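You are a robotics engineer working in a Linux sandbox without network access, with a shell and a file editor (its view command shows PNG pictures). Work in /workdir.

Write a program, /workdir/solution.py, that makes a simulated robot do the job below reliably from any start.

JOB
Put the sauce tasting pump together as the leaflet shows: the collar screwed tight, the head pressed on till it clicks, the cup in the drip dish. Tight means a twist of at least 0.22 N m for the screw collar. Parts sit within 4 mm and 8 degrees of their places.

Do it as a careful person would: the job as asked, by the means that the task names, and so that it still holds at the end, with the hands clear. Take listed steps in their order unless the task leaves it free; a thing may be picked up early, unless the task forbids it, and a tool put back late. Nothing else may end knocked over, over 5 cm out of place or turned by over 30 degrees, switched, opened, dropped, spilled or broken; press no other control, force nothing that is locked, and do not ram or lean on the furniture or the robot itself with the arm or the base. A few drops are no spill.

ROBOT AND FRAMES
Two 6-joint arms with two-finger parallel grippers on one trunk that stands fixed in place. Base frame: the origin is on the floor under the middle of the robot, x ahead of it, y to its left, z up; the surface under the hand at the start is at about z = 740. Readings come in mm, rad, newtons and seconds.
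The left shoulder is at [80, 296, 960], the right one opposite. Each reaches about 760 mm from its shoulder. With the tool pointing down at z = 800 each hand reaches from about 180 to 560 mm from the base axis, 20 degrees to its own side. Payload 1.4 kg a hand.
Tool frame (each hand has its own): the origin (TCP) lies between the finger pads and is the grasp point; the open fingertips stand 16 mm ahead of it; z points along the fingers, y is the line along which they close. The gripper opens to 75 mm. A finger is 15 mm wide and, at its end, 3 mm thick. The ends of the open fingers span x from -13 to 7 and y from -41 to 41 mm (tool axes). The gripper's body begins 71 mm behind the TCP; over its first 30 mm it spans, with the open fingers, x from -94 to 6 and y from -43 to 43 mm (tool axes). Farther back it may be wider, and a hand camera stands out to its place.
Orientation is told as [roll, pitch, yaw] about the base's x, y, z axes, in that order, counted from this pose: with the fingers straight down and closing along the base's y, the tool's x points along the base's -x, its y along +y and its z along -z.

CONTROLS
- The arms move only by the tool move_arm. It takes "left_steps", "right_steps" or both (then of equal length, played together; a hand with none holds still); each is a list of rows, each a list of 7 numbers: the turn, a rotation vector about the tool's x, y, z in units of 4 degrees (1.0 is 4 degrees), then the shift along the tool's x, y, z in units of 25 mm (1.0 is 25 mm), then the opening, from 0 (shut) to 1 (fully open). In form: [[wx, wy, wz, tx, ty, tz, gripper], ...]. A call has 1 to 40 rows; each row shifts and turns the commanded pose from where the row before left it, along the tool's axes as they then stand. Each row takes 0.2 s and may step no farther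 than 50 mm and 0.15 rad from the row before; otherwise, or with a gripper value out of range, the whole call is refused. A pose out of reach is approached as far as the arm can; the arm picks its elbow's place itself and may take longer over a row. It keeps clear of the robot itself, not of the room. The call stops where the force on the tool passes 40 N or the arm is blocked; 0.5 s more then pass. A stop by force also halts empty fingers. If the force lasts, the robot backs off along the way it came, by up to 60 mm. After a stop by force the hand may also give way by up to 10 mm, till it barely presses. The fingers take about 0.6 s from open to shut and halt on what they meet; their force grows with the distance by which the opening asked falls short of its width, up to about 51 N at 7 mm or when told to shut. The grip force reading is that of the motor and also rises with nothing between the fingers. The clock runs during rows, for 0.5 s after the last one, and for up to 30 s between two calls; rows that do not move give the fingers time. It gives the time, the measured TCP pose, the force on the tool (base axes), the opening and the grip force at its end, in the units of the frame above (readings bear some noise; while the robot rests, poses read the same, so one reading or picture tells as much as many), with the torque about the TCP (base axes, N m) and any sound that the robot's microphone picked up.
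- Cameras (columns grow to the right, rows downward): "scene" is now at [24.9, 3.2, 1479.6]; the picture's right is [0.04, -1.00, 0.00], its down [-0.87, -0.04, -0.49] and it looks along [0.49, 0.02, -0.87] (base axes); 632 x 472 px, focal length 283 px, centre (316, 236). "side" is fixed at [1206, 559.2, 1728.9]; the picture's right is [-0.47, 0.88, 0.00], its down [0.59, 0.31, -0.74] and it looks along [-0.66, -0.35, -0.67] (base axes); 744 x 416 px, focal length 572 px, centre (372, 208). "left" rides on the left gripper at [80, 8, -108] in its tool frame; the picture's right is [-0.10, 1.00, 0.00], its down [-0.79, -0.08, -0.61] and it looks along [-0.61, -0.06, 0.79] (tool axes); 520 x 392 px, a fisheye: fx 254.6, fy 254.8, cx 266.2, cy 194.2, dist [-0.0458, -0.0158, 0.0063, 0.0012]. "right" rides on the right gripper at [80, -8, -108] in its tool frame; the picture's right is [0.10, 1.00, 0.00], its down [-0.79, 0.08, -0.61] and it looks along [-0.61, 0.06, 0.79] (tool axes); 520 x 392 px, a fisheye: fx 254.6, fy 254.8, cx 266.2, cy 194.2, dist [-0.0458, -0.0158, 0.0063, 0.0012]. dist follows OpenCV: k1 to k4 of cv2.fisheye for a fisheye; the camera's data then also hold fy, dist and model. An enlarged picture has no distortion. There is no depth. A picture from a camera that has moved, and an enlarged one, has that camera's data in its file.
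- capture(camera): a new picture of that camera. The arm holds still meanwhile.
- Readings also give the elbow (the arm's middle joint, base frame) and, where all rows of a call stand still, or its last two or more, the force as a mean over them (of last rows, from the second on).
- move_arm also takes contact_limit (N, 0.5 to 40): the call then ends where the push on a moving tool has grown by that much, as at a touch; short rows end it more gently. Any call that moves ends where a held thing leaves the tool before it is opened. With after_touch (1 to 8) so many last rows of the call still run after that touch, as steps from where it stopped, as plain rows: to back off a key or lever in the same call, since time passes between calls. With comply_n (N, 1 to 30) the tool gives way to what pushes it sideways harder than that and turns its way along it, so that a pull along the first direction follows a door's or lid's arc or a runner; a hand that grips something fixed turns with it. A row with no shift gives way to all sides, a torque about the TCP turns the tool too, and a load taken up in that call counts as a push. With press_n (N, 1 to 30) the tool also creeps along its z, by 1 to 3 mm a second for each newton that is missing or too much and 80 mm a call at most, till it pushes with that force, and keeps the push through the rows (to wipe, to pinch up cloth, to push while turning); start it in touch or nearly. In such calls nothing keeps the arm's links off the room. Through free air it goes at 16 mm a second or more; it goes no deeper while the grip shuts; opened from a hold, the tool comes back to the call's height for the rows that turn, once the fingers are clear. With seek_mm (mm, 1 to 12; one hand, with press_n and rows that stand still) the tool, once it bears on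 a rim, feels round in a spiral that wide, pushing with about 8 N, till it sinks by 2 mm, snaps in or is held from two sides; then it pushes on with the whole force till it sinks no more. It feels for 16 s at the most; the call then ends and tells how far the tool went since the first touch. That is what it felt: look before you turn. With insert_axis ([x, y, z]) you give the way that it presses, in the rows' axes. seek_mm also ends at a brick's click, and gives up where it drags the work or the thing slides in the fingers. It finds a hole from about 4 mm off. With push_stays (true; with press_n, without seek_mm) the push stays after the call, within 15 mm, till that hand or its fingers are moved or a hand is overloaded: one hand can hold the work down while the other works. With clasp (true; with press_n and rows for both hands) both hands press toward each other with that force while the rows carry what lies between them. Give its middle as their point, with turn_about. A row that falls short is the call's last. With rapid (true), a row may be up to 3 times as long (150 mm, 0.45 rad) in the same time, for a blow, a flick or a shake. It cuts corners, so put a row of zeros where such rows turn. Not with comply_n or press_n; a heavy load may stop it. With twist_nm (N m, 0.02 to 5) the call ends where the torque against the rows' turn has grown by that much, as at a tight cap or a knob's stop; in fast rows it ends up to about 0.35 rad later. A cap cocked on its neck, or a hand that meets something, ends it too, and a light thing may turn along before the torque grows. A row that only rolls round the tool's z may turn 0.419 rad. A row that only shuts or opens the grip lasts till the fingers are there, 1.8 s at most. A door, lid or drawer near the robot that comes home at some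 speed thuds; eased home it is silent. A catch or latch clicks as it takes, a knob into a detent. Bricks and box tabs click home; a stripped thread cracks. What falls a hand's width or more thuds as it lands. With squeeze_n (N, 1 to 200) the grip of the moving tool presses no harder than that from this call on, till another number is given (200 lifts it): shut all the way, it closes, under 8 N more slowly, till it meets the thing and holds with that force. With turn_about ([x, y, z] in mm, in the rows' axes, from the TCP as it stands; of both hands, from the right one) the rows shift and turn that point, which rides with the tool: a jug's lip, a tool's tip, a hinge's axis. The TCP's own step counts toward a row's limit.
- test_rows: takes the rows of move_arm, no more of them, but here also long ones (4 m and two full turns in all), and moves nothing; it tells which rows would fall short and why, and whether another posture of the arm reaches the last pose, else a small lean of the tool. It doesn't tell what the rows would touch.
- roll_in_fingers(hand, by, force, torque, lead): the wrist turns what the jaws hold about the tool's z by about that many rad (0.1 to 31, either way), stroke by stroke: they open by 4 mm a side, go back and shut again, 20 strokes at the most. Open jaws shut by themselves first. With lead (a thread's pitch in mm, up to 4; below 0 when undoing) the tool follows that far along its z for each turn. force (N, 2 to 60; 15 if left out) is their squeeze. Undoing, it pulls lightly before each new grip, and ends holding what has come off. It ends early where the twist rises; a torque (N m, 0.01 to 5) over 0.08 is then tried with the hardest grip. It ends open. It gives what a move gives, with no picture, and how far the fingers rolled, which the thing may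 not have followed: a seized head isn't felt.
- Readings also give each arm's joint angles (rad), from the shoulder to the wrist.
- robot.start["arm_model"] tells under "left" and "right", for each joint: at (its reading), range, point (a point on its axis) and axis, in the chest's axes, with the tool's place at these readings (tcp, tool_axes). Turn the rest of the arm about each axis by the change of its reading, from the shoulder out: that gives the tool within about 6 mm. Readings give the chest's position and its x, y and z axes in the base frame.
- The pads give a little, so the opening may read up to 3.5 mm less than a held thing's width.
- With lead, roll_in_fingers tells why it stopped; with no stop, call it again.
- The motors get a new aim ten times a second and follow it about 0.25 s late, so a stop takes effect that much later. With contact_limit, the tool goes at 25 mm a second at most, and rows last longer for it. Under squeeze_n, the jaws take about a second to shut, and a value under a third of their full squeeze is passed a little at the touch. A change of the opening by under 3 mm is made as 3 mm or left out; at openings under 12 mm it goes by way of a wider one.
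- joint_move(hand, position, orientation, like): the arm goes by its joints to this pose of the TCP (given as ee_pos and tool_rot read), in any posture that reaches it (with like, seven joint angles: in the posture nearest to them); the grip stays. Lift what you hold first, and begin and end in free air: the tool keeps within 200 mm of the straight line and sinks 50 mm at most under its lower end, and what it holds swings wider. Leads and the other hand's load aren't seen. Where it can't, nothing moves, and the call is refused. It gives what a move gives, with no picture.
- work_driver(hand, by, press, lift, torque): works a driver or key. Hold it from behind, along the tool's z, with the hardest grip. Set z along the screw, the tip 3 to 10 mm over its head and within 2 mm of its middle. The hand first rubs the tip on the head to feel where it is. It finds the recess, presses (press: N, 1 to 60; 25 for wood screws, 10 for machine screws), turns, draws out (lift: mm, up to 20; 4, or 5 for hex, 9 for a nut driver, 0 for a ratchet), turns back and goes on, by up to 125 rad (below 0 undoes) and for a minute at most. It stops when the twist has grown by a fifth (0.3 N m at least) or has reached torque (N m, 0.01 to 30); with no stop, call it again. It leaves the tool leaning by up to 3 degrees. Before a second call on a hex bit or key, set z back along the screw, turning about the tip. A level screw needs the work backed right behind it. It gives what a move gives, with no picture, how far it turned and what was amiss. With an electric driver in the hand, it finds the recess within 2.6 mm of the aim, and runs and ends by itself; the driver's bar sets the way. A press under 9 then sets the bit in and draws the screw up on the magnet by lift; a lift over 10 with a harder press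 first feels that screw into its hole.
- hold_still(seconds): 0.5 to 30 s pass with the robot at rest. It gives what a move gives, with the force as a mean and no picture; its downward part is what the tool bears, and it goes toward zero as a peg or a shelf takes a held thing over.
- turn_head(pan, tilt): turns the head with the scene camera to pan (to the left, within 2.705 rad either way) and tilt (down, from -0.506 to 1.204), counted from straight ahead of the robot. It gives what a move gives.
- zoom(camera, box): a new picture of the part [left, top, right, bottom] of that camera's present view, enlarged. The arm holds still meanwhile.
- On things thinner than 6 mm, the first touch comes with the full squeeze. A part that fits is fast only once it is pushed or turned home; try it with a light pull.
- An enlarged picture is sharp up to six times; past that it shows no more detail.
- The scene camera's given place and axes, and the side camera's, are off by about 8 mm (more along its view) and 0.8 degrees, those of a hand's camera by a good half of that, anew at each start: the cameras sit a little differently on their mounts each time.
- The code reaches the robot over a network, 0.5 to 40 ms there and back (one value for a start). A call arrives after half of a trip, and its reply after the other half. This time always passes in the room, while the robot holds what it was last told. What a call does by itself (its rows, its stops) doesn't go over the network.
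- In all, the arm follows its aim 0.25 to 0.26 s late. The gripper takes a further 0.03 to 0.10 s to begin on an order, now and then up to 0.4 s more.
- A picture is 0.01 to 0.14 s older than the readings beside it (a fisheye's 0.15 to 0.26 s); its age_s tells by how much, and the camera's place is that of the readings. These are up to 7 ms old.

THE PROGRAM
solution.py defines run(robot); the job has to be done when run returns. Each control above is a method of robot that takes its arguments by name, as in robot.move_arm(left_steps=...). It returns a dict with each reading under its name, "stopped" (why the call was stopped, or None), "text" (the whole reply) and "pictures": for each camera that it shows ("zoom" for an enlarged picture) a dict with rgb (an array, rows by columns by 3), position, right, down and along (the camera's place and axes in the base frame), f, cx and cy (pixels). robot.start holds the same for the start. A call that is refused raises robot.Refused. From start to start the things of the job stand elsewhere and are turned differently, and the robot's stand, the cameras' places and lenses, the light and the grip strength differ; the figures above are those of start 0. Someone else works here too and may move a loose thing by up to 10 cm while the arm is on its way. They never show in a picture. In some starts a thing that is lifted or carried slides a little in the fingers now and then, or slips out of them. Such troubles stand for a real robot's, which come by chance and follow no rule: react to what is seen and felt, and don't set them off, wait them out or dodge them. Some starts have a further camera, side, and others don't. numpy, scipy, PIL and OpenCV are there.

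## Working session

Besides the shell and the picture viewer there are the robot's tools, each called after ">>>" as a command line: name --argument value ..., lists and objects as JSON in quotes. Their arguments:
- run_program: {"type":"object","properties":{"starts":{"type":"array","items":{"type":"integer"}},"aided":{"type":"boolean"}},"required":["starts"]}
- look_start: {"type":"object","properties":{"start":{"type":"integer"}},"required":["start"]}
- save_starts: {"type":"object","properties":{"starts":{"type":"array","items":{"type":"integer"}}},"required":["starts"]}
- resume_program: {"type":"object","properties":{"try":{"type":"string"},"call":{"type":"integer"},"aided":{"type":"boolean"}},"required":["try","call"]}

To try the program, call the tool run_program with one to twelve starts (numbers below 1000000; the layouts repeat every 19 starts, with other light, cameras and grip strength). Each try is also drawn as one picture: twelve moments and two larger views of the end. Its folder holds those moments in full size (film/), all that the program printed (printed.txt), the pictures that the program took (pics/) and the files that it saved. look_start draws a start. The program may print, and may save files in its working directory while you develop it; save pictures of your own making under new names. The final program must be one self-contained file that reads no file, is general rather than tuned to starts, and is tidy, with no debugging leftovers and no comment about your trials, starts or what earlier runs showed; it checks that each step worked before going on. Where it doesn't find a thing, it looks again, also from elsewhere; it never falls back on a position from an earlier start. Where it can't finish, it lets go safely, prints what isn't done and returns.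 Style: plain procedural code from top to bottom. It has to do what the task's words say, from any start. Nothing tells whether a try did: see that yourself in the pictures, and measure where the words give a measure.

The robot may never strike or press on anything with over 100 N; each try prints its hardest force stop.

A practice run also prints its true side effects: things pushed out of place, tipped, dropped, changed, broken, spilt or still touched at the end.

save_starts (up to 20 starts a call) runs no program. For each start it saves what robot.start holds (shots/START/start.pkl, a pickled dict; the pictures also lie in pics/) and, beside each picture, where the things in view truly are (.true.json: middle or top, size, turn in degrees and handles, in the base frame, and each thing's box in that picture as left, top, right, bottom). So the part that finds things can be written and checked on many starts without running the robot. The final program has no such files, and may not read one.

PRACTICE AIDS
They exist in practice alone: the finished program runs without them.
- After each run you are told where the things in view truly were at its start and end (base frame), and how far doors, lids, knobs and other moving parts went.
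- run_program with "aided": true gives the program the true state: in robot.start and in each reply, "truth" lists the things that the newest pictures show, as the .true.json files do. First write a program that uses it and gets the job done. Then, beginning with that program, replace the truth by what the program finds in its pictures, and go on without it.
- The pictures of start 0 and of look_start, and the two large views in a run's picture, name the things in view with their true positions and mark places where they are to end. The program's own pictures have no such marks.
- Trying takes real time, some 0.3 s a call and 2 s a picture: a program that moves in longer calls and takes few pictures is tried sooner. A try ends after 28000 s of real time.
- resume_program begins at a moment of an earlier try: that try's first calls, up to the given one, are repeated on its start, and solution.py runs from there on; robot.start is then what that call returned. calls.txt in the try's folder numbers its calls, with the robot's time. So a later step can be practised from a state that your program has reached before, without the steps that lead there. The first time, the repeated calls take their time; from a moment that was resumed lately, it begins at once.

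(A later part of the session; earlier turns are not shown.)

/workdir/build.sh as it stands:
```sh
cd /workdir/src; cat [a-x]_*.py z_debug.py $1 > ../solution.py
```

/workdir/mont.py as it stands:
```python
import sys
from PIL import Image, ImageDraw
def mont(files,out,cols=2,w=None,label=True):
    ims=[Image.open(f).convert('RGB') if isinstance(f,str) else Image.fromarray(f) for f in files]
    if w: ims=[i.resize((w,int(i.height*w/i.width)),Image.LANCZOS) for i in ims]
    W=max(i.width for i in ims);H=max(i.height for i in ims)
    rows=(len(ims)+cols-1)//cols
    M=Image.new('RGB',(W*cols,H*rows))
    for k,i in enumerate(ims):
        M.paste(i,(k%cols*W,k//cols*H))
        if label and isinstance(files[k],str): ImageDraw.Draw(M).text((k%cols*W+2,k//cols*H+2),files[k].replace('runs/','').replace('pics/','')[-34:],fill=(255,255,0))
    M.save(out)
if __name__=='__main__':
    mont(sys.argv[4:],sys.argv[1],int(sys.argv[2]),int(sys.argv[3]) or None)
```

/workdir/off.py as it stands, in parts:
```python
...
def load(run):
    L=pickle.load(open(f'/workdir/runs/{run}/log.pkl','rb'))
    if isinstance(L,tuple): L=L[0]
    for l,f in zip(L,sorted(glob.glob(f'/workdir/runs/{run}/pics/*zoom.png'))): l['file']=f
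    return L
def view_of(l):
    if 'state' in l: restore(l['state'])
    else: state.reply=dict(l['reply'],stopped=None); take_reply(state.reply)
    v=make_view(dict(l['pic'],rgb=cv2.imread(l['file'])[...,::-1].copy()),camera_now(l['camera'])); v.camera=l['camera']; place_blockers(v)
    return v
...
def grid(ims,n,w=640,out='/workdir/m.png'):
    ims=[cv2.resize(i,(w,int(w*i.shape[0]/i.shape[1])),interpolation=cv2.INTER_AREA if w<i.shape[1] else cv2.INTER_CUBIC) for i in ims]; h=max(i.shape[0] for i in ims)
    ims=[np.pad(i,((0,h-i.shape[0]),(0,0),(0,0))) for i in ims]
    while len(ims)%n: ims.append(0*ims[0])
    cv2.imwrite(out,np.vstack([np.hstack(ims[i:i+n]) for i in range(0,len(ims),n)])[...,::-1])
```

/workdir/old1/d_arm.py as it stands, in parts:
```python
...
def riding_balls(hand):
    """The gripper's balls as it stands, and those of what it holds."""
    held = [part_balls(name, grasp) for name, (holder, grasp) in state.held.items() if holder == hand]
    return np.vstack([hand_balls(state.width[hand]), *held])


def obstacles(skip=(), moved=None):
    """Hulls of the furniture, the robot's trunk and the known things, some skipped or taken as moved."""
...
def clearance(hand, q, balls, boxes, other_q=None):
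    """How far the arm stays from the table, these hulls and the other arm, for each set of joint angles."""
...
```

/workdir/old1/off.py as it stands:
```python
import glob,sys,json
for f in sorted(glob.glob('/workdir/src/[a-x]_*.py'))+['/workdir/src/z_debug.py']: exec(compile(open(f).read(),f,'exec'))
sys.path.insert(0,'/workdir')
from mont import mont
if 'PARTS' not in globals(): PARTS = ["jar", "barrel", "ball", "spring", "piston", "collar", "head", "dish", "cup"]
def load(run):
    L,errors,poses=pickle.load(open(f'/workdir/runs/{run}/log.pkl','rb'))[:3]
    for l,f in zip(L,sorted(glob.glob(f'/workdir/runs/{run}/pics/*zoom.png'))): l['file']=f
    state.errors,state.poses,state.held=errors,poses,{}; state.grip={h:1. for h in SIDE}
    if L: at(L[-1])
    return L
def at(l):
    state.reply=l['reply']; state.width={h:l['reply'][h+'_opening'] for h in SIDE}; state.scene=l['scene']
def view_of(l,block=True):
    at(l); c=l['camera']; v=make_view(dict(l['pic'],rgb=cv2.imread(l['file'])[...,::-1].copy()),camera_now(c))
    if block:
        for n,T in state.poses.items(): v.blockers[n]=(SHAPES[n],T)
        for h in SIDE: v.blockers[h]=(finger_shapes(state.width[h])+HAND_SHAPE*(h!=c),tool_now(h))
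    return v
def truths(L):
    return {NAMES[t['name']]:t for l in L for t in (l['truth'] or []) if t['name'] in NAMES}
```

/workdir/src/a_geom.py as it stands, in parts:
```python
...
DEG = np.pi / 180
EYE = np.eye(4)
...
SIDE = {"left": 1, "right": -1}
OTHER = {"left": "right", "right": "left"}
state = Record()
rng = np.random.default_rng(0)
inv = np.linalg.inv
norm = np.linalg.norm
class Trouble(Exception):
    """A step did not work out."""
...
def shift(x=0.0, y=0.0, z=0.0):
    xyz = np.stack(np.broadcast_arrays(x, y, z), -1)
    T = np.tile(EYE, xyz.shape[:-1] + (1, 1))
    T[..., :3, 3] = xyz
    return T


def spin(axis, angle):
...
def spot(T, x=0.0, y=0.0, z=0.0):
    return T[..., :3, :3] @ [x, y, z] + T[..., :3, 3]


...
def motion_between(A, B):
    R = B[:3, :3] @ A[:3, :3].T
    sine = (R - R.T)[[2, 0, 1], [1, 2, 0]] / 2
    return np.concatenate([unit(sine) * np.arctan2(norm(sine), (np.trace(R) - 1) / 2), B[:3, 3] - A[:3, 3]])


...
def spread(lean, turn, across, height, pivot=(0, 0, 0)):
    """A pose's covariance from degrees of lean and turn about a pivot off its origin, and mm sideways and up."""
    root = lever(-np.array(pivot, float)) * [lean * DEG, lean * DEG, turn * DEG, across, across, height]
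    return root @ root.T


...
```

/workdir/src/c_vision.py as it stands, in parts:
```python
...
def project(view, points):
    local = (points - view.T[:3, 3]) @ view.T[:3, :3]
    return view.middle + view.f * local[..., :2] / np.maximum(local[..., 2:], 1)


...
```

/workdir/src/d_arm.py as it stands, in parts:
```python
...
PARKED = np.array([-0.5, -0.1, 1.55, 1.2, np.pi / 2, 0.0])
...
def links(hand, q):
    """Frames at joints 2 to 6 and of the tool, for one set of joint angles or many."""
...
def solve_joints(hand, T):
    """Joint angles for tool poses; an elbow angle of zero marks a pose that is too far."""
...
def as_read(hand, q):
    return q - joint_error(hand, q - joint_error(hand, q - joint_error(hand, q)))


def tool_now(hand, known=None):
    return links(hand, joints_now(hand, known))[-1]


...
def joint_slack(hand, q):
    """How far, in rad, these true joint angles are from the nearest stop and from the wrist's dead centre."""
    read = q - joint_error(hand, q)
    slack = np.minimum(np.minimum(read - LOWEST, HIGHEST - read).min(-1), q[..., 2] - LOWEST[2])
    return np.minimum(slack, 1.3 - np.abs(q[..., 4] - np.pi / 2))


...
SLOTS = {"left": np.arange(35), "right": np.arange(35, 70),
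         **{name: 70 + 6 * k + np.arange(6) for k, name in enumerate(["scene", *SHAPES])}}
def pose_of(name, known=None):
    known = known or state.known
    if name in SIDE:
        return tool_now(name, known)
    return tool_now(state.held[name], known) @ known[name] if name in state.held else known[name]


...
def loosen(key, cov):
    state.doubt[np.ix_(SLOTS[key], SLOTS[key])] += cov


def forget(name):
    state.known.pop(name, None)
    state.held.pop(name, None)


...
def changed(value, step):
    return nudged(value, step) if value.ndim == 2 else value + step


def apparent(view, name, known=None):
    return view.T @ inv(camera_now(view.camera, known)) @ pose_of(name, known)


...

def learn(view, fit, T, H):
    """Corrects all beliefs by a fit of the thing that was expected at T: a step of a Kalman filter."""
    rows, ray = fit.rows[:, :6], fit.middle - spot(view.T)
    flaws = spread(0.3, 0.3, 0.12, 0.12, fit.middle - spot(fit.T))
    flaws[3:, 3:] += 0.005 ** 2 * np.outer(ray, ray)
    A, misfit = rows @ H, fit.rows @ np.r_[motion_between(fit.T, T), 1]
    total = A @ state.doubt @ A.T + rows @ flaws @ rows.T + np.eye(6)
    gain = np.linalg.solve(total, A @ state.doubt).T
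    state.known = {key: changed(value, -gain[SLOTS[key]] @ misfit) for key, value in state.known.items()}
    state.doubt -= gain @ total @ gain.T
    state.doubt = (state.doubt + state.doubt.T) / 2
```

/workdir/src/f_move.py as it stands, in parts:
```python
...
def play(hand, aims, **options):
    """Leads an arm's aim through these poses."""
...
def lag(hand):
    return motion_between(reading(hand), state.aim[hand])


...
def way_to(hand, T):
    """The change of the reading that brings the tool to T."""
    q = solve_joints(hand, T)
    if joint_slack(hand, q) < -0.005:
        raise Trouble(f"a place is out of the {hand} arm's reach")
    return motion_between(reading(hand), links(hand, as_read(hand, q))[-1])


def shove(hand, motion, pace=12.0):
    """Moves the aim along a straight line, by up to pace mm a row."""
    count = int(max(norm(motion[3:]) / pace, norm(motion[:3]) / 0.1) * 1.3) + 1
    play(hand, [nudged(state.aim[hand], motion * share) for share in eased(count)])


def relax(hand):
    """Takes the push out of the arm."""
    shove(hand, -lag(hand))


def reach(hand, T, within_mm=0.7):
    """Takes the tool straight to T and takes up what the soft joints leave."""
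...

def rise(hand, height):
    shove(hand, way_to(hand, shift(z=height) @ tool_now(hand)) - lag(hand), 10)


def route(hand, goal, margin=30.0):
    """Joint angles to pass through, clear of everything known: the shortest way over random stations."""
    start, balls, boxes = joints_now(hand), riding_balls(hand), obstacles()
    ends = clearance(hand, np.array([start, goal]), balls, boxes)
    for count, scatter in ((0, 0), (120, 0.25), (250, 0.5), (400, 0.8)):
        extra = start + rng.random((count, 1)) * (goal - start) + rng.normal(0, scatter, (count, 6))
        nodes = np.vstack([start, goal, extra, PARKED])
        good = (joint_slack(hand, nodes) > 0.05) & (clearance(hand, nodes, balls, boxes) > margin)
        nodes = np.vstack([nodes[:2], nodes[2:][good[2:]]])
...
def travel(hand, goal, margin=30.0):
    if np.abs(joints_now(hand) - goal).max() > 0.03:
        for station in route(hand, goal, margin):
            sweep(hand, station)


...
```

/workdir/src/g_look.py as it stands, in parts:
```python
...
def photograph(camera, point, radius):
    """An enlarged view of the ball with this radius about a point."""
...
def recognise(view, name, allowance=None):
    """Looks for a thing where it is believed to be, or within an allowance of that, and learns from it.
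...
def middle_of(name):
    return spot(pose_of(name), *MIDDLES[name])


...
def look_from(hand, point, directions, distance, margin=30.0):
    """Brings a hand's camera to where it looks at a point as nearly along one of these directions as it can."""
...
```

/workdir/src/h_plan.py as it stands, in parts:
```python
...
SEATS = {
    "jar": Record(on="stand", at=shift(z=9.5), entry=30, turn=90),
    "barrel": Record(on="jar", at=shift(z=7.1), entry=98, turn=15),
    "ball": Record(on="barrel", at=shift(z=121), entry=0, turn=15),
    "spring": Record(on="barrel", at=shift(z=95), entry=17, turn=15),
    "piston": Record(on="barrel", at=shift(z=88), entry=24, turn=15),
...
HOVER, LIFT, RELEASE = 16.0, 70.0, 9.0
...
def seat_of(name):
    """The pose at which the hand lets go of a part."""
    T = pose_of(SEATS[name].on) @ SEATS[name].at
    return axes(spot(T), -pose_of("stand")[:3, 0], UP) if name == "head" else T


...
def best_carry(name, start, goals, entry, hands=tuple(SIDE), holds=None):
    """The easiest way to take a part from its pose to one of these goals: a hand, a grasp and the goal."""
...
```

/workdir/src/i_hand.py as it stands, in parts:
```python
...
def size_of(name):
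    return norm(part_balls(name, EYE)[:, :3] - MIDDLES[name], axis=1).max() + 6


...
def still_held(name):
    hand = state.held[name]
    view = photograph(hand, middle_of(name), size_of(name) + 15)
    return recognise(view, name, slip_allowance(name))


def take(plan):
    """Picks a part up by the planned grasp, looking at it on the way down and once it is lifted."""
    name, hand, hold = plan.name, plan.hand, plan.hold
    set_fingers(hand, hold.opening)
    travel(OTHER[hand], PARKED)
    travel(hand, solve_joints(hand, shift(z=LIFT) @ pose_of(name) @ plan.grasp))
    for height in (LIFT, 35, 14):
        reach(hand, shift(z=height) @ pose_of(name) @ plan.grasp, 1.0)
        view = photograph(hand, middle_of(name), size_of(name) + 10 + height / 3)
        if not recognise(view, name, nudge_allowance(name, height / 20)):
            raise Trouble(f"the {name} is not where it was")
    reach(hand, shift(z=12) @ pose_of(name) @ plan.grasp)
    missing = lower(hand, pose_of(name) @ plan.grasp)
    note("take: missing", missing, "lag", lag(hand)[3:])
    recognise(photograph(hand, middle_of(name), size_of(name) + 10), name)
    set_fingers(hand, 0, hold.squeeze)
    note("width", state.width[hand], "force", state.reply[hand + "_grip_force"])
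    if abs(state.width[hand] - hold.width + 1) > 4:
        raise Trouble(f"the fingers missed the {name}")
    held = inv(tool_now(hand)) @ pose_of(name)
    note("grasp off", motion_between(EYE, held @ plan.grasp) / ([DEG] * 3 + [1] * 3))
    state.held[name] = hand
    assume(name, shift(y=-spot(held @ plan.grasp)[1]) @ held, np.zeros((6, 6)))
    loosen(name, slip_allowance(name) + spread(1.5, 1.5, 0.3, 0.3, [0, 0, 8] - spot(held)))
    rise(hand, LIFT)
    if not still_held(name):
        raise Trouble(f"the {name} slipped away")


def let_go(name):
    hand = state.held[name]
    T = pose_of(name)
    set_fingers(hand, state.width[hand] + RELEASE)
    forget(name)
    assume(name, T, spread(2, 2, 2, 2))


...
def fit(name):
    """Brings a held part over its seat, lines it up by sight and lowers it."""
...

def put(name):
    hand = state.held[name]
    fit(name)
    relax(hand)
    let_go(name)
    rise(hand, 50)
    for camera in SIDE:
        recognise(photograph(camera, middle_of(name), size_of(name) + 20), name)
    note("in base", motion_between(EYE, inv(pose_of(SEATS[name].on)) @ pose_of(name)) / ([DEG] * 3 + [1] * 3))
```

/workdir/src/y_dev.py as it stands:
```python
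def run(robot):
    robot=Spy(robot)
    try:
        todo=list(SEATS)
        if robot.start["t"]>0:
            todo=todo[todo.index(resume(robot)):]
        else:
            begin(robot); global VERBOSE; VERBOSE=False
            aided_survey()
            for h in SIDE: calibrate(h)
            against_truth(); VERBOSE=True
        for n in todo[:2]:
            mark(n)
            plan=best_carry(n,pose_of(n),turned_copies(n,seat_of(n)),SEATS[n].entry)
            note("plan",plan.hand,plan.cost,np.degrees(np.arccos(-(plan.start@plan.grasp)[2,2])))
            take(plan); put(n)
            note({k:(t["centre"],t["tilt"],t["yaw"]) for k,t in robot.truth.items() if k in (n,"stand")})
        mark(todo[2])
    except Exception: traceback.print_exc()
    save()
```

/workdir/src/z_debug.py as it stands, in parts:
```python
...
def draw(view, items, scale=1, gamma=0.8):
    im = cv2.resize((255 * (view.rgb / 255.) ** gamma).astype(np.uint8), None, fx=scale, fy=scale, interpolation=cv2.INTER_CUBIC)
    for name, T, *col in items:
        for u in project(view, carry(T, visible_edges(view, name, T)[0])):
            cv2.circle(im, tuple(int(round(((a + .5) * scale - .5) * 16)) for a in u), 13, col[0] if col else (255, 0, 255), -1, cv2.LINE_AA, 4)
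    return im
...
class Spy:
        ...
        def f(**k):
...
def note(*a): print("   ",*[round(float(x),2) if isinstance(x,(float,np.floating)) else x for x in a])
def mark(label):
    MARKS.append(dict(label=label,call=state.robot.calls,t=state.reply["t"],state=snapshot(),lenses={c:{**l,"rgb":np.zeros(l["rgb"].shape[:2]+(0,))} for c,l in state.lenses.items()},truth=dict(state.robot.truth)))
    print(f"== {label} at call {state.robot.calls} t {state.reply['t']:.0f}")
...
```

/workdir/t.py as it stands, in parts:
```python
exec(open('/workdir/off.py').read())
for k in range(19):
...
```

```bash
cd /workdir; head -48 runs/014_start0/printed.txt; cat > /tmp/show.py <<'E'
exec(open('/workdir/off.py').read())
L=load(sys.argv[1]); ims=[]
for k in map(int,sys.argv[4:]):
    v=view_of(L[k]); im=draw(v,[(n,F) for n,T,F,q in L[k].get('fits',[])] if sys.argv[3]!='raw' else [],1,0.7)
    cv2.putText(im,str(k),(4,22),0,0.8,(255,255,0),2); ims.append(im)
n=int(sys.argv[2]); grid(ims,n,min(640,1600//n))
E
python3 /tmp/show.py 014_start0 4 fit 26 29 30 32 37 39 44 45 47 48 53 56
```

```text
   off truth: {'jar': [2.0, -4.0, -0.0], 'barrel': [-1.0, 1.0, 0.0], 'ball': [-2.0, 2.0, 0.0], 'spring': [1.0, 3.0, 0.0], 'piston': [-1.0, 2.0, -0.0], 'dish': [-1.0, -1.0, -0.0], 'cup': [0.0, -1.0, 0.0], 'collar': [1.0, 0.0, -0.0], 'head': [-1.0, 0.0, -0.0], 'board': [-2.0, 2.0, 0.0], 'stand': [-0.0, 1.0, -0.0]}
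== jar at call 63 t 73
    plan right 0.07 34.68
      #25 r jar q0.68 sh1.00 s1 d[-0.1  0.4 -0.3][-2.1  4.1 -0.3]
      #26 r jar q0.77 sh1.00 s1 d[0.  0.  0.1][0.3 1.5 0.9]
      #27 r jar q0.75 sh1.00 s0 d[-0.1  0.   0. ][0.2 0.3 0.4]
    take: missing -0.05 lag [ 0.27  1.36 -0.8 ]
      #28 r jar q0.66 sh1.00 s0 d[0.  0.  0.1][ 0.4 -0.1  0.6]
    width 55.4 force 29.8
    grasp off [ 0.06 -0.19 -0.1  -0.45 -1.29 -0.47]
      #29 r jar q0.63 sh0.93 s0 d[ 0.2  0.1 -0. ][-0.2 -0.   0.2]
    goal cost 0.0
      #30 r jar q0.73 sh0.97 s8 d[-0.1 -2.2 -0. ][ 1.1  0.  -5.9]
      #31 l stand q0.55 sh0.63 s5 d[0.9 0.4 0.2][-2.  -1.8 -1.9]
      #31 l jar q0.51 sh0.62 s7 d[ 0.5 -0.6  0.1][-4.9  1.5 -2.7]
      #32 r stand q0.75 sh0.48 s7 d[-0.   1.1  0.1][-1.6 -1.2  0.2]
      #32 r jar q0.69 sh0.55 s1 d[-0.2 -0.  -0.2][ 0.7 -0.1 -0.2]
    off [ 0.38  0.32 -0.1   4.13 -2.92  1.66]
      #33 l stand q0.56 sh0.60 s1 d[ 0.1 -0.1  0.1][ 0.1 -0.6 -0.3]
      #33 l jar q0.61 sh0.69 s2 d[ 0.2 -0.3 -0.1][-0.4 -0.7 -1.4]
      #34 r stand q0.75 sh0.48 s3 d[-0.1  0.3  0. ][-1.  -0.4  0.3]
      #34 r jar q0.67 sh0.60 s1 d[-0.1 -0.1 -0.2][ 0.4 -0.  -0.1]
    off [ 0.01  0.13  0.18 -0.52  0.55  1.08]
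      #35 l stand q0.56 sh0.60 s3 d[0.3 0.3 0.3][ 0.3 -0.1  0.3]
      #35 l jar q0.59 sh0.68 s1 d[ 0.2 -0.1  0.1][ 0.5 -0.7 -0.5]
      #36 r stand q0.76 sh0.47 s3 d[-0.   0.1  0.1][-0.8  0.9  0.4]
      #36 r jar q0.67 sh0.61 s1 d[-0.1 -0.1 -0. ][ 0.2  0.  -0.1]
    off [-0.01  0.12  0.03 -0.54  0.13 -1.26]
    fit: missing 4.78 lag [ 2.69 -0.45 -9.33]
      #37 l stand q0.59 sh0.59 s2 d[-0.1 -0.2 -0.2][ 0.4 -0.4 -0.3]
      #37 l jar q0.48 sh0.43 s0 d[-0.2  0.1 -0.1][-0.3 -0.6 -1. ]
      #38 r stand q0.74 sh0.52 s3 d[-0.1  0.3 -0.2][ 0.5 -0.7  0.4]
      #38 r jar q0.52 sh0.53 s1 d[-0. -0. -0.][ 0.2  0.  -0.2]
      #39 l jar q0.60 sh0.77 s1 d[1.3 0.4 0.6][ 1.2 -0.1 -1.9]
      #40 r jar q0.71 sh0.89 s4 d[-1.  -0.4 -0.2][ 0.9 -0.7  1.5]
    in base [ 0.17 -0.55 90.58 -0.95  2.28 11.84]
    {'jar': ([491.0, 51.0, 802.0], 0, 90.0), 'stand': ([458.0, 50.0, 760.0], 0, -90.0)}
== barrel at call 173 t 170
    plan left 0.37 7.5
      #41 l barrel q0.78 sh1.00 s4 d[-0.   1.   0.2][-5.6  6.7  1.3]
      #42 l barrel q0.79 sh1.00 s0 d[-0.2  0.1  0. ][-0.8 -0.1 -0.1]
      #43 l barrel q0.79 sh1.00 s1 d[ 0.3  0.6 -0.1][-0.4 -1.  -0.3]
    take: missing -1.5 lag [ 0.02 -0.71 -0.8 ]
      #44 l barrel q0.78 sh1.00 s0 d[-0.3 -0.4  0.1][ 0.1  0.3 -0.2]
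    width 25.9 force 29.3
    grasp off [ 0.15  0.06 -0.13 -0.04  0.55 -1.32]
      #45 l barrel q0.74 sh0.96 s0 d[ 2.7 -1.6 -0.5][ 0.1  0.9 -3.2]
    goal cost 0.31
```

View /workdir/m.png

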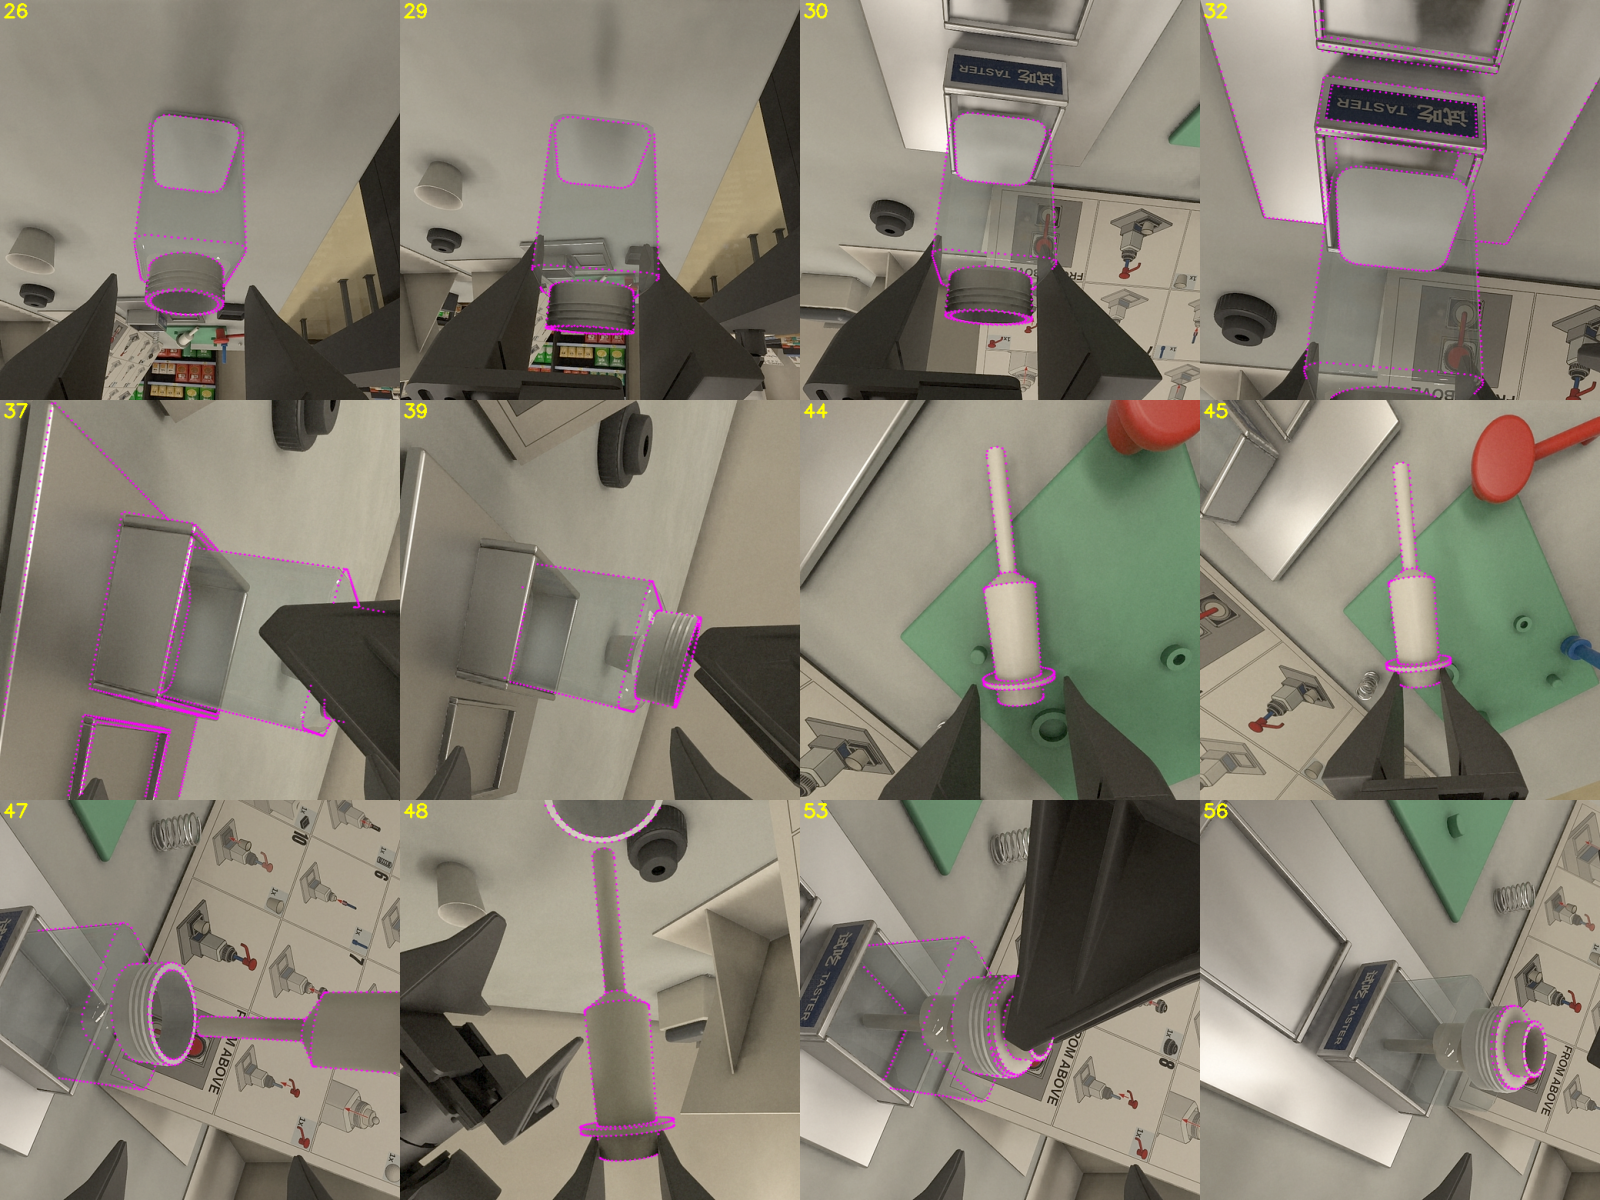

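```bash
cd /workdir; python3 - <<'E'
s=open('/workdir/src/y_dev.py').read()
s=s.replace("todo[:2]","todo[:3]").replace("mark(todo[2])","mark(todo[3])")
s=s.replace("take(plan); put(n)\n","""take(plan); put(n)
            if n in("ball","spring"):
                forget(n); travel(OTHER[plan.hand],PARKED)
                look_from(plan.hand,spot(pose_of("barrel"),z=100),[(0,0,-1)],150); photograph(plan.hand,spot(pose_of("barrel"),z=100),30)
""")
open('/workdir/src/y_dev.py','w').write(s)
E
sh build.sh y_dev.py
```

```text
(no output)
```

>>> resume_program --try "runs/014_start0" --call 290 --aided true

```text
start 0: the program ran to its end; ended at 368 s after 95 calls; force stops 0; side effects: none; picture: runs/015_start0/film.png
truly, at the start (base frame, mm): square pump jar middle [346.0, -279.0, 792.0], turned 164.0 degrees; pump barrel middle [432.0, 206.0, 761.0], turned 148.0 degrees; valve ball middle [296.0, 395.0, 746.0], turned 151.0 degrees; pump spring middle [536.0, 251.0, 758.0], turned 106.0 degrees; pump piston middle [346.0, 345.0, 781.0], turned -146.0 degrees; drip dish middle [320.0, 47.0, 748.0], turned 77.0 degrees; tasting cup middle [528.0, -211.0, 758.0], turned -43.0 degrees; screw collar middle [654.0, -68.0, 754.0], turned -55.0 degrees; pump head middle [322.0, 196.0, 762.0], turned -109.0 degrees; drying board middle [420.0, 295.0, 767.0], turned -90.0 degrees; pump stand middle [458.0, 50.0, 760.0], turned -90.0 degrees; pump leaflet middle [668.0, 262.0, 873.0], turned -91.0 degrees
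truly, at the end (base frame, mm): square pump jar middle [491.0, 51.0, 802.0], turned 90.0 degrees; pump barrel middle [495.0, 52.0, 813.0], turned 51.0 degrees; valve ball middle [495.0, 52.0, 815.0], turned -45.0 degrees; pump spring middle [536.0, 251.0, 758.0], turned 106.0 degrees; pump piston middle [346.0, 345.0, 781.0], turned -146.0 degrees; drip dish middle [320.0, 47.0, 748.0], turned 77.0 degrees; tasting cup middle [528.0, -211.0, 758.0], turned -43.0 degrees; screw collar middle [654.0, -68.0, 754.0], turned -55.0 degrees; pump head middle [322.0, 196.0, 762.0], turned -109.0 degrees; pump stand middle [458.0, 50.0, 760.0], turned -90.0 degrees; pump leaflet middle [668.0, 262.0, 873.0], turned -91.0 degrees; drying board middle [420.0, 295.0, 767.0], turned -90.0 degrees; wiring chart middle [881.0, 10.0, 873.0], turned 90.0 degrees
resumed /workdir/runs/014_start0/marks.pkl ball
== ball at call 290 t 278
    plan left 0.53 0.94
      #0 l ball q0.60 sh1.00 s4 d[-0.   0.3  0.4][-8.6  3.9 -0.5]
      #1 l ball q0.64 sh1.00 s0 d[-0.  0.  0.][-0.3 -0.4 -0.1]
      #2 l ball q0.74 sh1.00 s0 d[ 0. -0. -0.][ 0.1 -0.1  0.1]
    take: missing -0.72 lag [ 0.27 -1.14 -2.27]
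      #3 l ball q0.91 sh1.00 s0 d[-0.  0. -0.][-0.2 -0.1  0.1]
    width 10.9 force 6.9
    grasp off [ 0.09  0.24 -0.27  0.65 -0.61 -1.07]
      #4 l ball q0.84 sh0.72 s0 d[0.  0.4 0.2][ 0.4 -0.   0.3]
    goal cost 0.96
      #5 l ball q0.71 sh0.73 s0 d[-0.7  0.5  0.3][-0.1 -0.1  0.3]
      #6 r barrel q0.77 sh0.65 s2 d[ 0.2 -0.1 -0.2][-0.8 -2.4  0.6]
      #6 r ball q0.00 sh0.00 s0 d[0. 0. 0.][0. 0. 0.]
      #7 l barrel q0.67 sh0.83 s0 d[-0.1 -0.1 -0. ][0.5 0.5 0.7]
      #7 l ball q0.80 sh0.73 s0 d[-0. -0. -0.][-0.  -0.  -0.2]
    off [-0.04 -0.17  0.23 -0.56  0.38  1.92]
      #8 r barrel q0.75 sh0.65 s0 d[0.1 0.1 0.1][-0.9  0.2  0.5]
      #8 r ball q0.00 sh0.00 s0 d[0. 0. 0.][0. 0. 0.]
      #9 l barrel q0.74 sh0.80 s0 d[-0.1 -0.  -0.1][-0.2 -0.8 -0. ]
      #9 l ball q0.82 sh0.76 s0 d[ 0.1 -0.  -0. ][ 0.   0.1 -0.3]
    off [-0.15  0.   -0.19 -0.22 -0.53 -0.33]
      #10 r barrel q0.77 sh0.62 s0 d[0.1 0.1 0. ][-0.6  0.1  0.4]
      #10 r ball q0.00 sh0.00 s0 d[0. 0. 0.][0. 0. 0.]
      #11 l barrel q0.69 sh0.80 s0 d[-0.1 -0.   0. ][0.1 0.1 0.2]
      #11 l ball q0.81 sh0.70 s0 d[ 0.1 -0.   0. ][-0.   0.1 -0.2]
    off [ 0.01  0.08  0.13 -0.24  0.21 -0.24]
    fit: missing -1.42 lag [ 1.17 -1.03  2.31]
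      #12 r barrel q0.74 sh0.58 s0 d[0.1 0.  0. ][-0.4  0.   0.3]
      #12 r ball q0.00 sh0.00 s0 d[0. 0. 0.][0. 0. 0.]
      #13 l barrel q0.69 sh0.77 s0 d[-0.1 -0.  -0. ][ 0.1 -0.3  0.3]
      #13 l ball q0.89 sh0.76 s0 d[-0.1  0.1  0. ][-0.1 -0.   0.4]
Traceback (most recent call last):
  File "solution.py", line 1230, in run
    take(plan); put(n)
                ~~~^^^
  File "solution.py", line 1119, in put
    rise(hand, 50)
    ~~~~^^^^^^^^^^
  File "solution.py", line 774, in rise
    shove(hand, way_to(hand, shift(z=height) @ tool_now(hand)) - lag(hand), 10)
                ~~~~~~^^^^^^^^^^^^^^^^^^^^^^^^^^^^^^^^^^^^^^^^
  File "solution.py", line 734, in way_to
    raise Trouble(f"a place is out of the {hand} arm's reach")
<run_path>.Trouble: a place is out of the left arm's reach
```

```bash
cd /workdir; cat > /tmp/j1.py <<'E'
exec(open('/workdir/off.py').read())
L=load('014_start0'); ims=[]
def crop(v,items,p,r,S=4):
    im=draw(v,items,S,0.7); u=project(v,p)*S; h=int(r*v.f/norm(p-spot(v.T))*S)
    im=np.pad(im,((h,h),(h,h),(0,0))); u=u.astype(int)+h
    return im[u[1]-h:u[1]+h,u[0]-h:u[0]+h]
for k in (51,52,53,56):
    v=view_of(L[k]); items=[(n,F) for n,T,F,q in L[k]['fits']]
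    if k==56: items.append(('jar',apparent(v,'jar'),(0,255,255)))
    ims.append(crop(v,items,spot(apparent(v,'jar'),z=100),35))
L=load('015_start0')
for k in (12,13):
    v=view_of(L[k]); items=[(n,F) for n,T,F,q in L[k]['fits']]+[('jar',apparent(v,'jar'),(0,255,255))]
    ims.append(crop(v,items,spot(apparent(v,'jar'),z=110),35))
grid(ims,3,560)
E
python3 /tmp/j1.py
```

```text
(no output)
```

View /workdir/m.png

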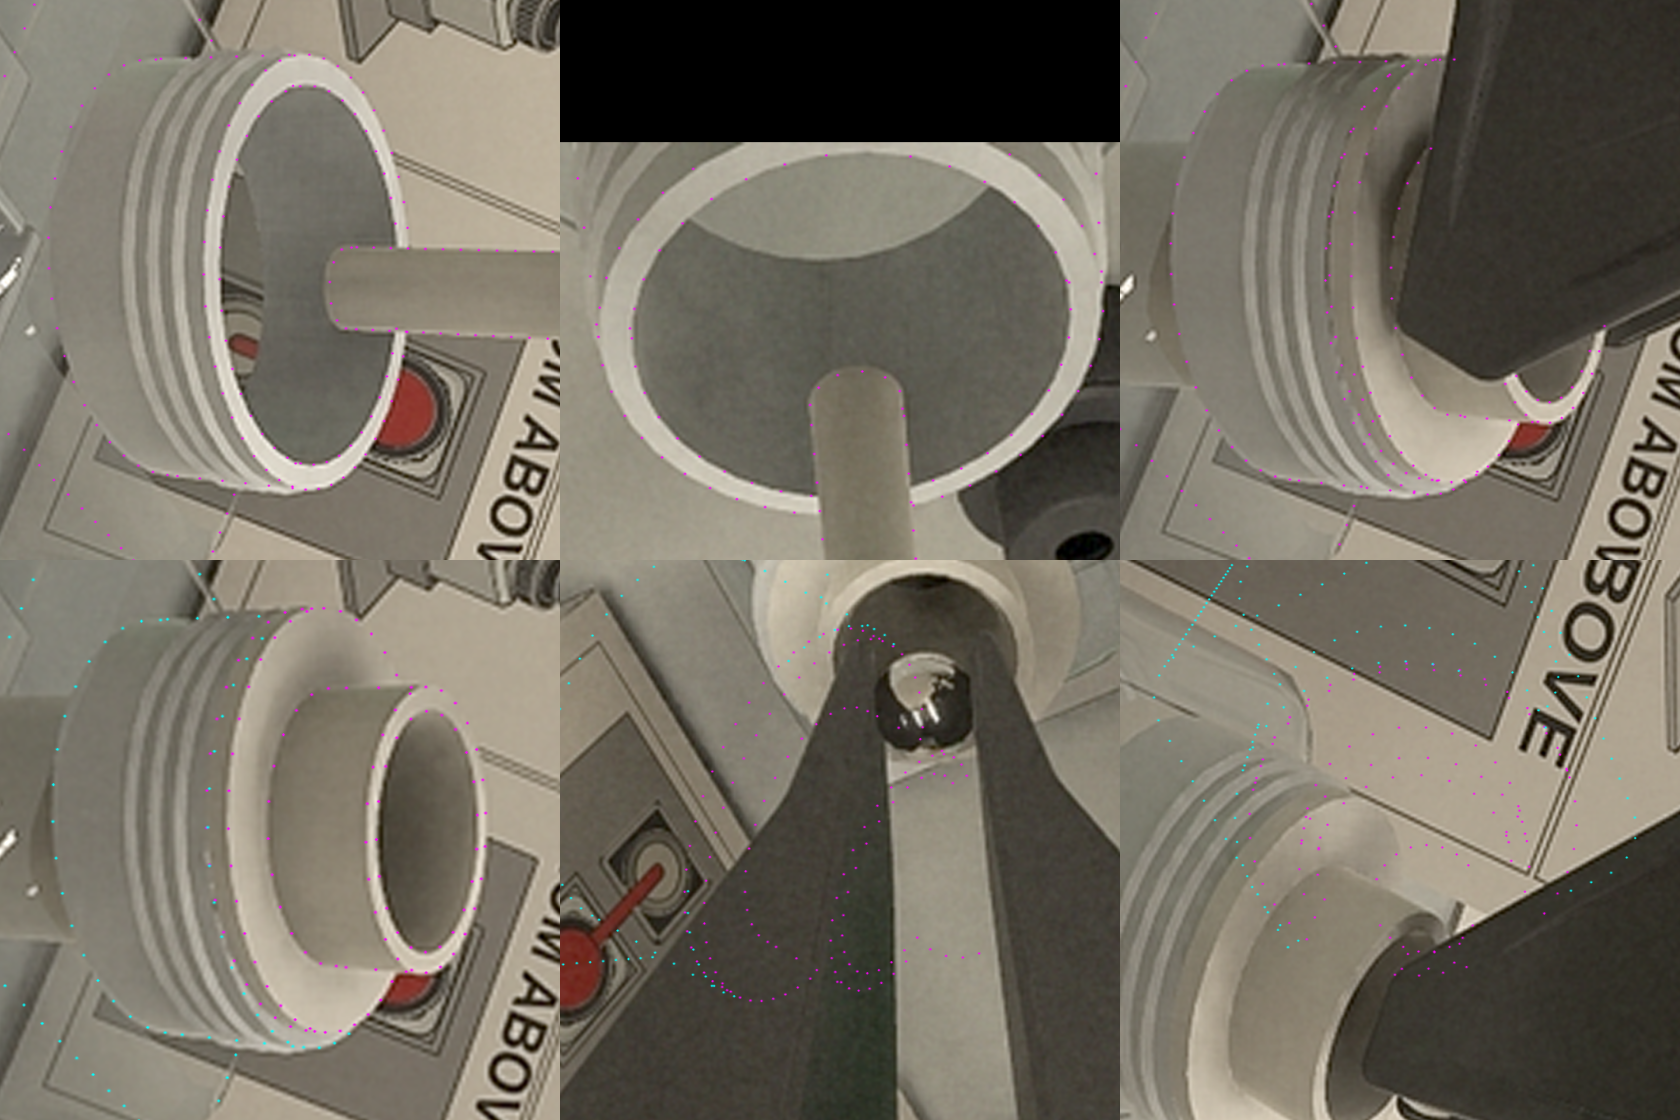

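```bash
cd /workdir; python3 - <<'E'
s=open('off.py').read()
s=s.replace("sorted(glob.glob(f'/workdir/runs/{run}/pics/*zoom.png'))","sorted(glob.glob(f'/workdir/runs/{run}/pics/*zoom.png'),key=lambda f:int(f.split('/')[-1].split('_')[0]))[-len(L):]")
s+='''def crop(v,items,p,r,S=3):
    im=draw(v,items,S,0.7); u=project(v,p)*S; h=int(r*v.f/norm(p-spot(v.T))*S)
    im=np.pad(im,((h,h),(h,h),(0,0))); u=np.clip(u.astype(int)+h,h,np.array(im.shape[1::-1])-h)
    return im[u[1]-h:u[1]+h,u[0]-h:u[0]+h].copy()
'''
open('off.py','w').write(s)
s=open('src/f_move.py').read()
a=s.index('def rise'); b=s.index('def route')
s=s[:a]+'''def withdraw(hand, distance):
    """Backs the hand out in the plane of its fingers, along the way that gets it clearest."""
    tool, count = tool_now(hand), 120
    slants, tips = rng.normal(0, 0.3, (2, count)) * rng.random(count)
    slants += rng.choice([0, 0.5, 1], count) * np.arctan2(tool[2, 0], -tool[2, 2])
    shares = np.linspace(0, 1, 9)[:, None] * rng.choice([1, 1, 0.6, 0.35], count)
    ways = (tool @ shift(distance * shares * np.sin(slants), 0, -distance * shares * np.cos(slants))
            @ spin("y", tips * shares ** 2))
    q = solve_joints(hand, ways)
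    gaps = clearance(hand, q, riding_balls(hand), obstacles())
    score = gaps[-1] + 10 * np.minimum(gaps.min(0) - gaps[0], 0) - 10 * np.abs(tips)
    best = np.argmax(score + 1000 * np.minimum(joint_slack(hand, q[1:]).min(0) - 0.02, 0))
    play(hand, links(hand, as_read(hand, q[1:, best]))[-1])


def rise(hand, height):
    """Lifts the tool by this much, or as far as the arm can."""
    poses = shift(z=np.linspace(0, height, 8)) @ tool_now(hand)
    reachable = joint_slack(hand, solve_joints(hand, poses)) > 0
    shove(hand, way_to(hand, poses[max(np.cumprod(reachable).sum() - 1, 0)]) - lag(hand), 10)


'''+s[b:]
open('src/f_move.py','w').write(s)
s=open('src/d_arm.py').read()
a=s.index('def learn')
s=s[:a]+'''def correct(A, misfit, noise):
    """A step of the Kalman filter, for a misfit that changes with the beliefs by A."""
    total = A @ state.doubt @ A.T + noise
    gain = np.linalg.solve(total, A @ state.doubt).T
    state.known = {key: changed(value, -gain[SLOTS[key]] @ misfit) for key, value in state.known.items()}
    state.doubt -= gain @ total @ gain.T
    state.doubt = (state.doubt + state.doubt.T) / 2


def learn(view, fit, T, H):
    """Corrects all beliefs by a fit of the thing that was expected at T."""
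    rows, ray = fit.rows[:, :6], fit.middle - spot(view.T)
    flaws = spread(0.3, 0.3, 0.12, 0.12, fit.middle - spot(fit.T))
    flaws[3:, 3:] += 0.005 ** 2 * np.outer(ray, ray)
    correct(rows @ H, fit.rows @ np.r_[motion_between(fit.T, T), 1], rows @ flaws @ rows.T + np.eye(6))


def settle_upright(name, height):
    """Corrects all beliefs by the fact that a thing stands upright at this height."""
    T = pose_of(name)
    A = np.eye(len(state.doubt))[SLOTS[name][[0, 1, 5]]]
    correct(A, [-T[1, 2], T[0, 2], T[2, 3] - height], np.diag([0.1 * DEG, 0.1 * DEG, 0.15]) ** 2)
'''
open('src/d_arm.py','w').write(s)
s=open('src/i_hand.py').read()
s=s.replace('''def take(plan):
    """Picks a part up by the planned grasp, looking at it on the way down and once it is lifted."""''','''def close_on(plan):
    """Closes the fingers on a part by the planned grasp, looking at it on the way down."""''')
s=s.replace('''    rise(hand, LIFT)
    if not still_held(name):
        raise Trouble(f"the {name} slipped away")
''','''

def take(plan):
    close_on(plan)
    rise(plan.hand, LIFT)
    if not still_held(plan.name):
        raise Trouble(f"the {plan.name} slipped away")
''')
a=s.index('def put(')
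s=s[:a]+'''def put(name):
    hand = state.held[name]
    fit(name)
    relax(hand)
    let_go(name)
    withdraw(hand, 50)
    for camera in SIDE:
        recognise(photograph(camera, middle_of(name), size_of(name) + 20), name)
    note("in base", motion_between(EYE, inv(pose_of(SEATS[name].on)) @ pose_of(name)) / ([DEG] * 3 + [1] * 3))


def centre_barrel():
    """Slides the barrel to the middle of the jar's mouth, where the collar can pass over its flange."""
    for _ in range(3):
        loosen("barrel", spread(0.1, 0.1, 3, 0.1))
        point = spot(pose_of("jar"), z=100)
        for hand in SIDE:
            look_from(hand, point, [(0.7, -0.7 * SIDE[hand], -0.8)], 190)
            view = photograph(hand, point, 60)
            recognise(view, "barrel"), recognise(view, "jar")
        gap = (spot(pose_of("jar"), z=105) - spot(pose_of("barrel"), z=98)) * [1, 1, 0]
        note("gap", gap)
        if norm(gap) < 1.2:
            return
        plan = best_carry("barrel", pose_of("barrel"), (shift(*gap) @ pose_of("barrel"))[None], 0)
        close_on(plan)
        for _ in range(2):
            gap = (spot(pose_of("jar"), z=105) - spot(pose_of("barrel"), z=98)) * [1, 1, 0]
            reach(plan.hand, shift(*gap) @ tool_now(plan.hand), 0.4)
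            view = photograph(plan.hand, point, 45)
            recognise(view, "barrel"), recognise(view, "jar")
        relax(plan.hand)
        let_go("barrel")
        settle_upright("barrel", seat_of("barrel")[2, 3])
        withdraw(plan.hand, 50)


'''
open('src/i_hand.py','w').write(s)
s=open('src/y_dev.py').read()
s=s.replace("            mark(n)\n","            mark(n)\n            if n=='ball': settle_upright('jar',749.5); settle_upright('barrel',756.6)\n            if n=='spring': centre_barrel()\n")
s=s.replace('''if k in (n,"stand")})''','''if k in (n,"barrel")})''')
open('src/y_dev.py','w').write(s)
E
sh build.sh y_dev.py
```

```text
(no output)
```

>>> resume_program --try "runs/014_start0" --call 290 --aided true

```text
start 0: the program ran to its end; ended at 501 s after 220 calls; force stops 0; side effects: pump spring is still touched; picture: runs/016_start0/film.png
truly, at the start (base frame, mm): square pump jar middle [346.0, -279.0, 792.0], turned 164.0 degrees; pump barrel middle [432.0, 206.0, 761.0], turned 148.0 degrees; valve ball middle [296.0, 395.0, 746.0], turned 151.0 degrees; pump spring middle [536.0, 251.0, 758.0], turned 106.0 degrees; pump piston middle [346.0, 345.0, 781.0], turned -146.0 degrees; drip dish middle [320.0, 47.0, 748.0], turned 77.0 degrees; tasting cup middle [528.0, -211.0, 758.0], turned -43.0 degrees; screw collar middle [654.0, -68.0, 754.0], turned -55.0 degrees; pump head middle [322.0, 196.0, 762.0], turned -109.0 degrees; drying board middle [420.0, 295.0, 767.0], turned -90.0 degrees; pump stand middle [458.0, 50.0, 760.0], turned -90.0 degrees; pump leaflet middle [668.0, 262.0, 873.0], turned -91.0 degrees
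truly, at the end (base frame, mm): square pump jar middle [491.0, 51.0, 802.0], turned 90.0 degrees; pump barrel middle [490.0, 51.0, 813.0], turned 58.0 degrees; valve ball middle [490.0, 51.0, 815.0], turned -91.0 degrees; pump spring middle [492.0, 55.0, 903.0], turned 76.0 degrees; pump piston middle [346.0, 345.0, 781.0], turned -146.0 degrees; drip dish middle [320.0, 47.0, 748.0], turned 77.0 degrees; tasting cup middle [528.0, -211.0, 758.0], turned -43.0 degrees; screw collar middle [654.0, -68.0, 754.0], turned -55.0 degrees; pump head middle [322.0, 196.0, 762.0], turned -109.0 degrees; pump stand middle [458.0, 50.0, 760.0], turned -90.0 degrees; pump leaflet middle [668.0, 262.0, 873.0], turned -91.0 degrees; drying board middle [420.0, 295.0, 767.0], turned -90.0 degrees; wiring chart middle [881.0, 10.0, 873.0], turned 90.0 degrees
50.0, 813.0], 0, 58.0), 'ball': ([495.0, 50.0, 815.0], 100, -90.0)}
== spring at call 396 t 380
      #17 l barrel q0.89 sh0.66 s2 d[-0.2  0.5  0.4][ 5.8  0.8 -0.1]
      #17 l jar q0.50 sh0.63 s3 d[-0.6 -0.3 -0.2][-0.1  0.1 -0.2]
      #18 r barrel q0.86 sh0.67 s1 d[ 0.2 -0.1 -0. ][ 0.8 -0.9  1.6]
      #18 r jar q0.55 sh0.66 s2 d[ 0.2 -0.  -0.1][-0.8  0.8  0.2]
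    gap [-4.31  0.08  0.  ]
      #19 l barrel q0.83 sh0.71 s0 d[ 0.1 -0.   0. ][-0.8  1.   0.9]
      #20 l barrel q0.78 sh0.70 s0 d[-0.1 -0.   0. ][0.2 0.2 1.1]
      #21 l barrel q0.70 sh0.68 s0 d[ 0.1 -0.  -0. ][ 0.  -0.2  0.5]
    take: missing -0.97 lag [ 0.48 -1.89 -1.29]
      #22 l barrel q0.69 sh0.68 s0 d[-0.   0.  -0.1][-0.3 -0.4  0.3]
    width 25.0 force 29.3
    grasp off [ 0.3  -0.33  0.25 -1.82 -1.17 -2.22]
      #23 l barrel q0.60 sh0.54 s0 d[0.  0.2 0. ][-0.4  0.2  0.1]
      #23 l jar q0.53 sh0.57 s1 d[-0.1 -0.3  0.2][ 0.7  0.5 -0. ]
      #24 l barrel q0.61 sh0.55 s0 d[-0. -0.  0.][-0.  -0.   0.1]
      #24 l jar q0.53 sh0.57 s1 d[-0.1 -0.2  0.1][0.2 0.4 0.1]
      #25 l barrel q0.79 sh0.67 s0 d[ 0.1  0.1 -0. ][-0.8  1.6  0.2]
      #25 l jar q0.48 sh0.60 s2 d[-0.3 -0.3 -0.1][0.4 0.4 0. ]
      #26 r barrel q0.82 sh0.67 s1 d[-0.  -0.1 -0.1][ 0.2 -1.4 -0.4]
      #26 r jar q0.50 sh0.61 s1 d[ 0.  -0.2 -0.1][-0.   0.4 -0. ]
    gap [ 0.53 -0.24  0.  ]
    plan left 0.22 29.33
      #27 l spring q0.50 sh1.00 s3 d[-0.1  1.   3.2][-4.9  0.7 -0.8]
      #28 l spring q0.50 sh1.00 s2 d[-0.9  0.6 -0.5][-0.9 -0.5  0.1]
      #29 l spring q0.50 sh1.00 s1 d[-0.   0.5 -0.4][-0.2 -0.3  0.4]
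    take: missing -0.17 lag [ 0.44 -0.79 -1.62]
      #30 l spring q0.49 sh1.00 s3 d[0.1 0.9 0.6][ 0.1  0.7 -0.2]
    width 17.6 force 7.8
    grasp off [ 0.53 -0.13 -0.45  1.12  0.19 -1.02]
      #31 l spring q0.58 sh0.98 s1 d[-1.4  3.4 -1.3][-0.9 -1.2 -1.8]
    goal cost 0.22
      #32 l spring q0.61 sh0.98 s1 d[-1.3 -0.1  0.8][-0.2 -0.2  0.5]
Traceback (most recent call last):
  File "solution.py", line 1289, in run
    take(plan); put(n)
                ~~~^^^
  File "solution.py", line 1147, in put
    fit(name)
    ~~~^^^^^^
  File "solution.py", line 1133, in fit
    look_from(OTHER[hand], mouth + 10 * UP, [across - 0.5 * UP, -across - 0.5 * UP], 170, 20)
    ~~~~~~~~~^^^^^^^^^^^^^^^^^^^^^^^^^^^^^^^^^^^^^^^^^^^^^^^^^^^^^^^^^^^^^^^^^^^^^^^^^^^^^^^^
  File "solution.py", line 926, in look_from
    raise NoWay(f"the {hand} camera cannot get a view")
<run_path>.NoWay: the right camera cannot get a view
```

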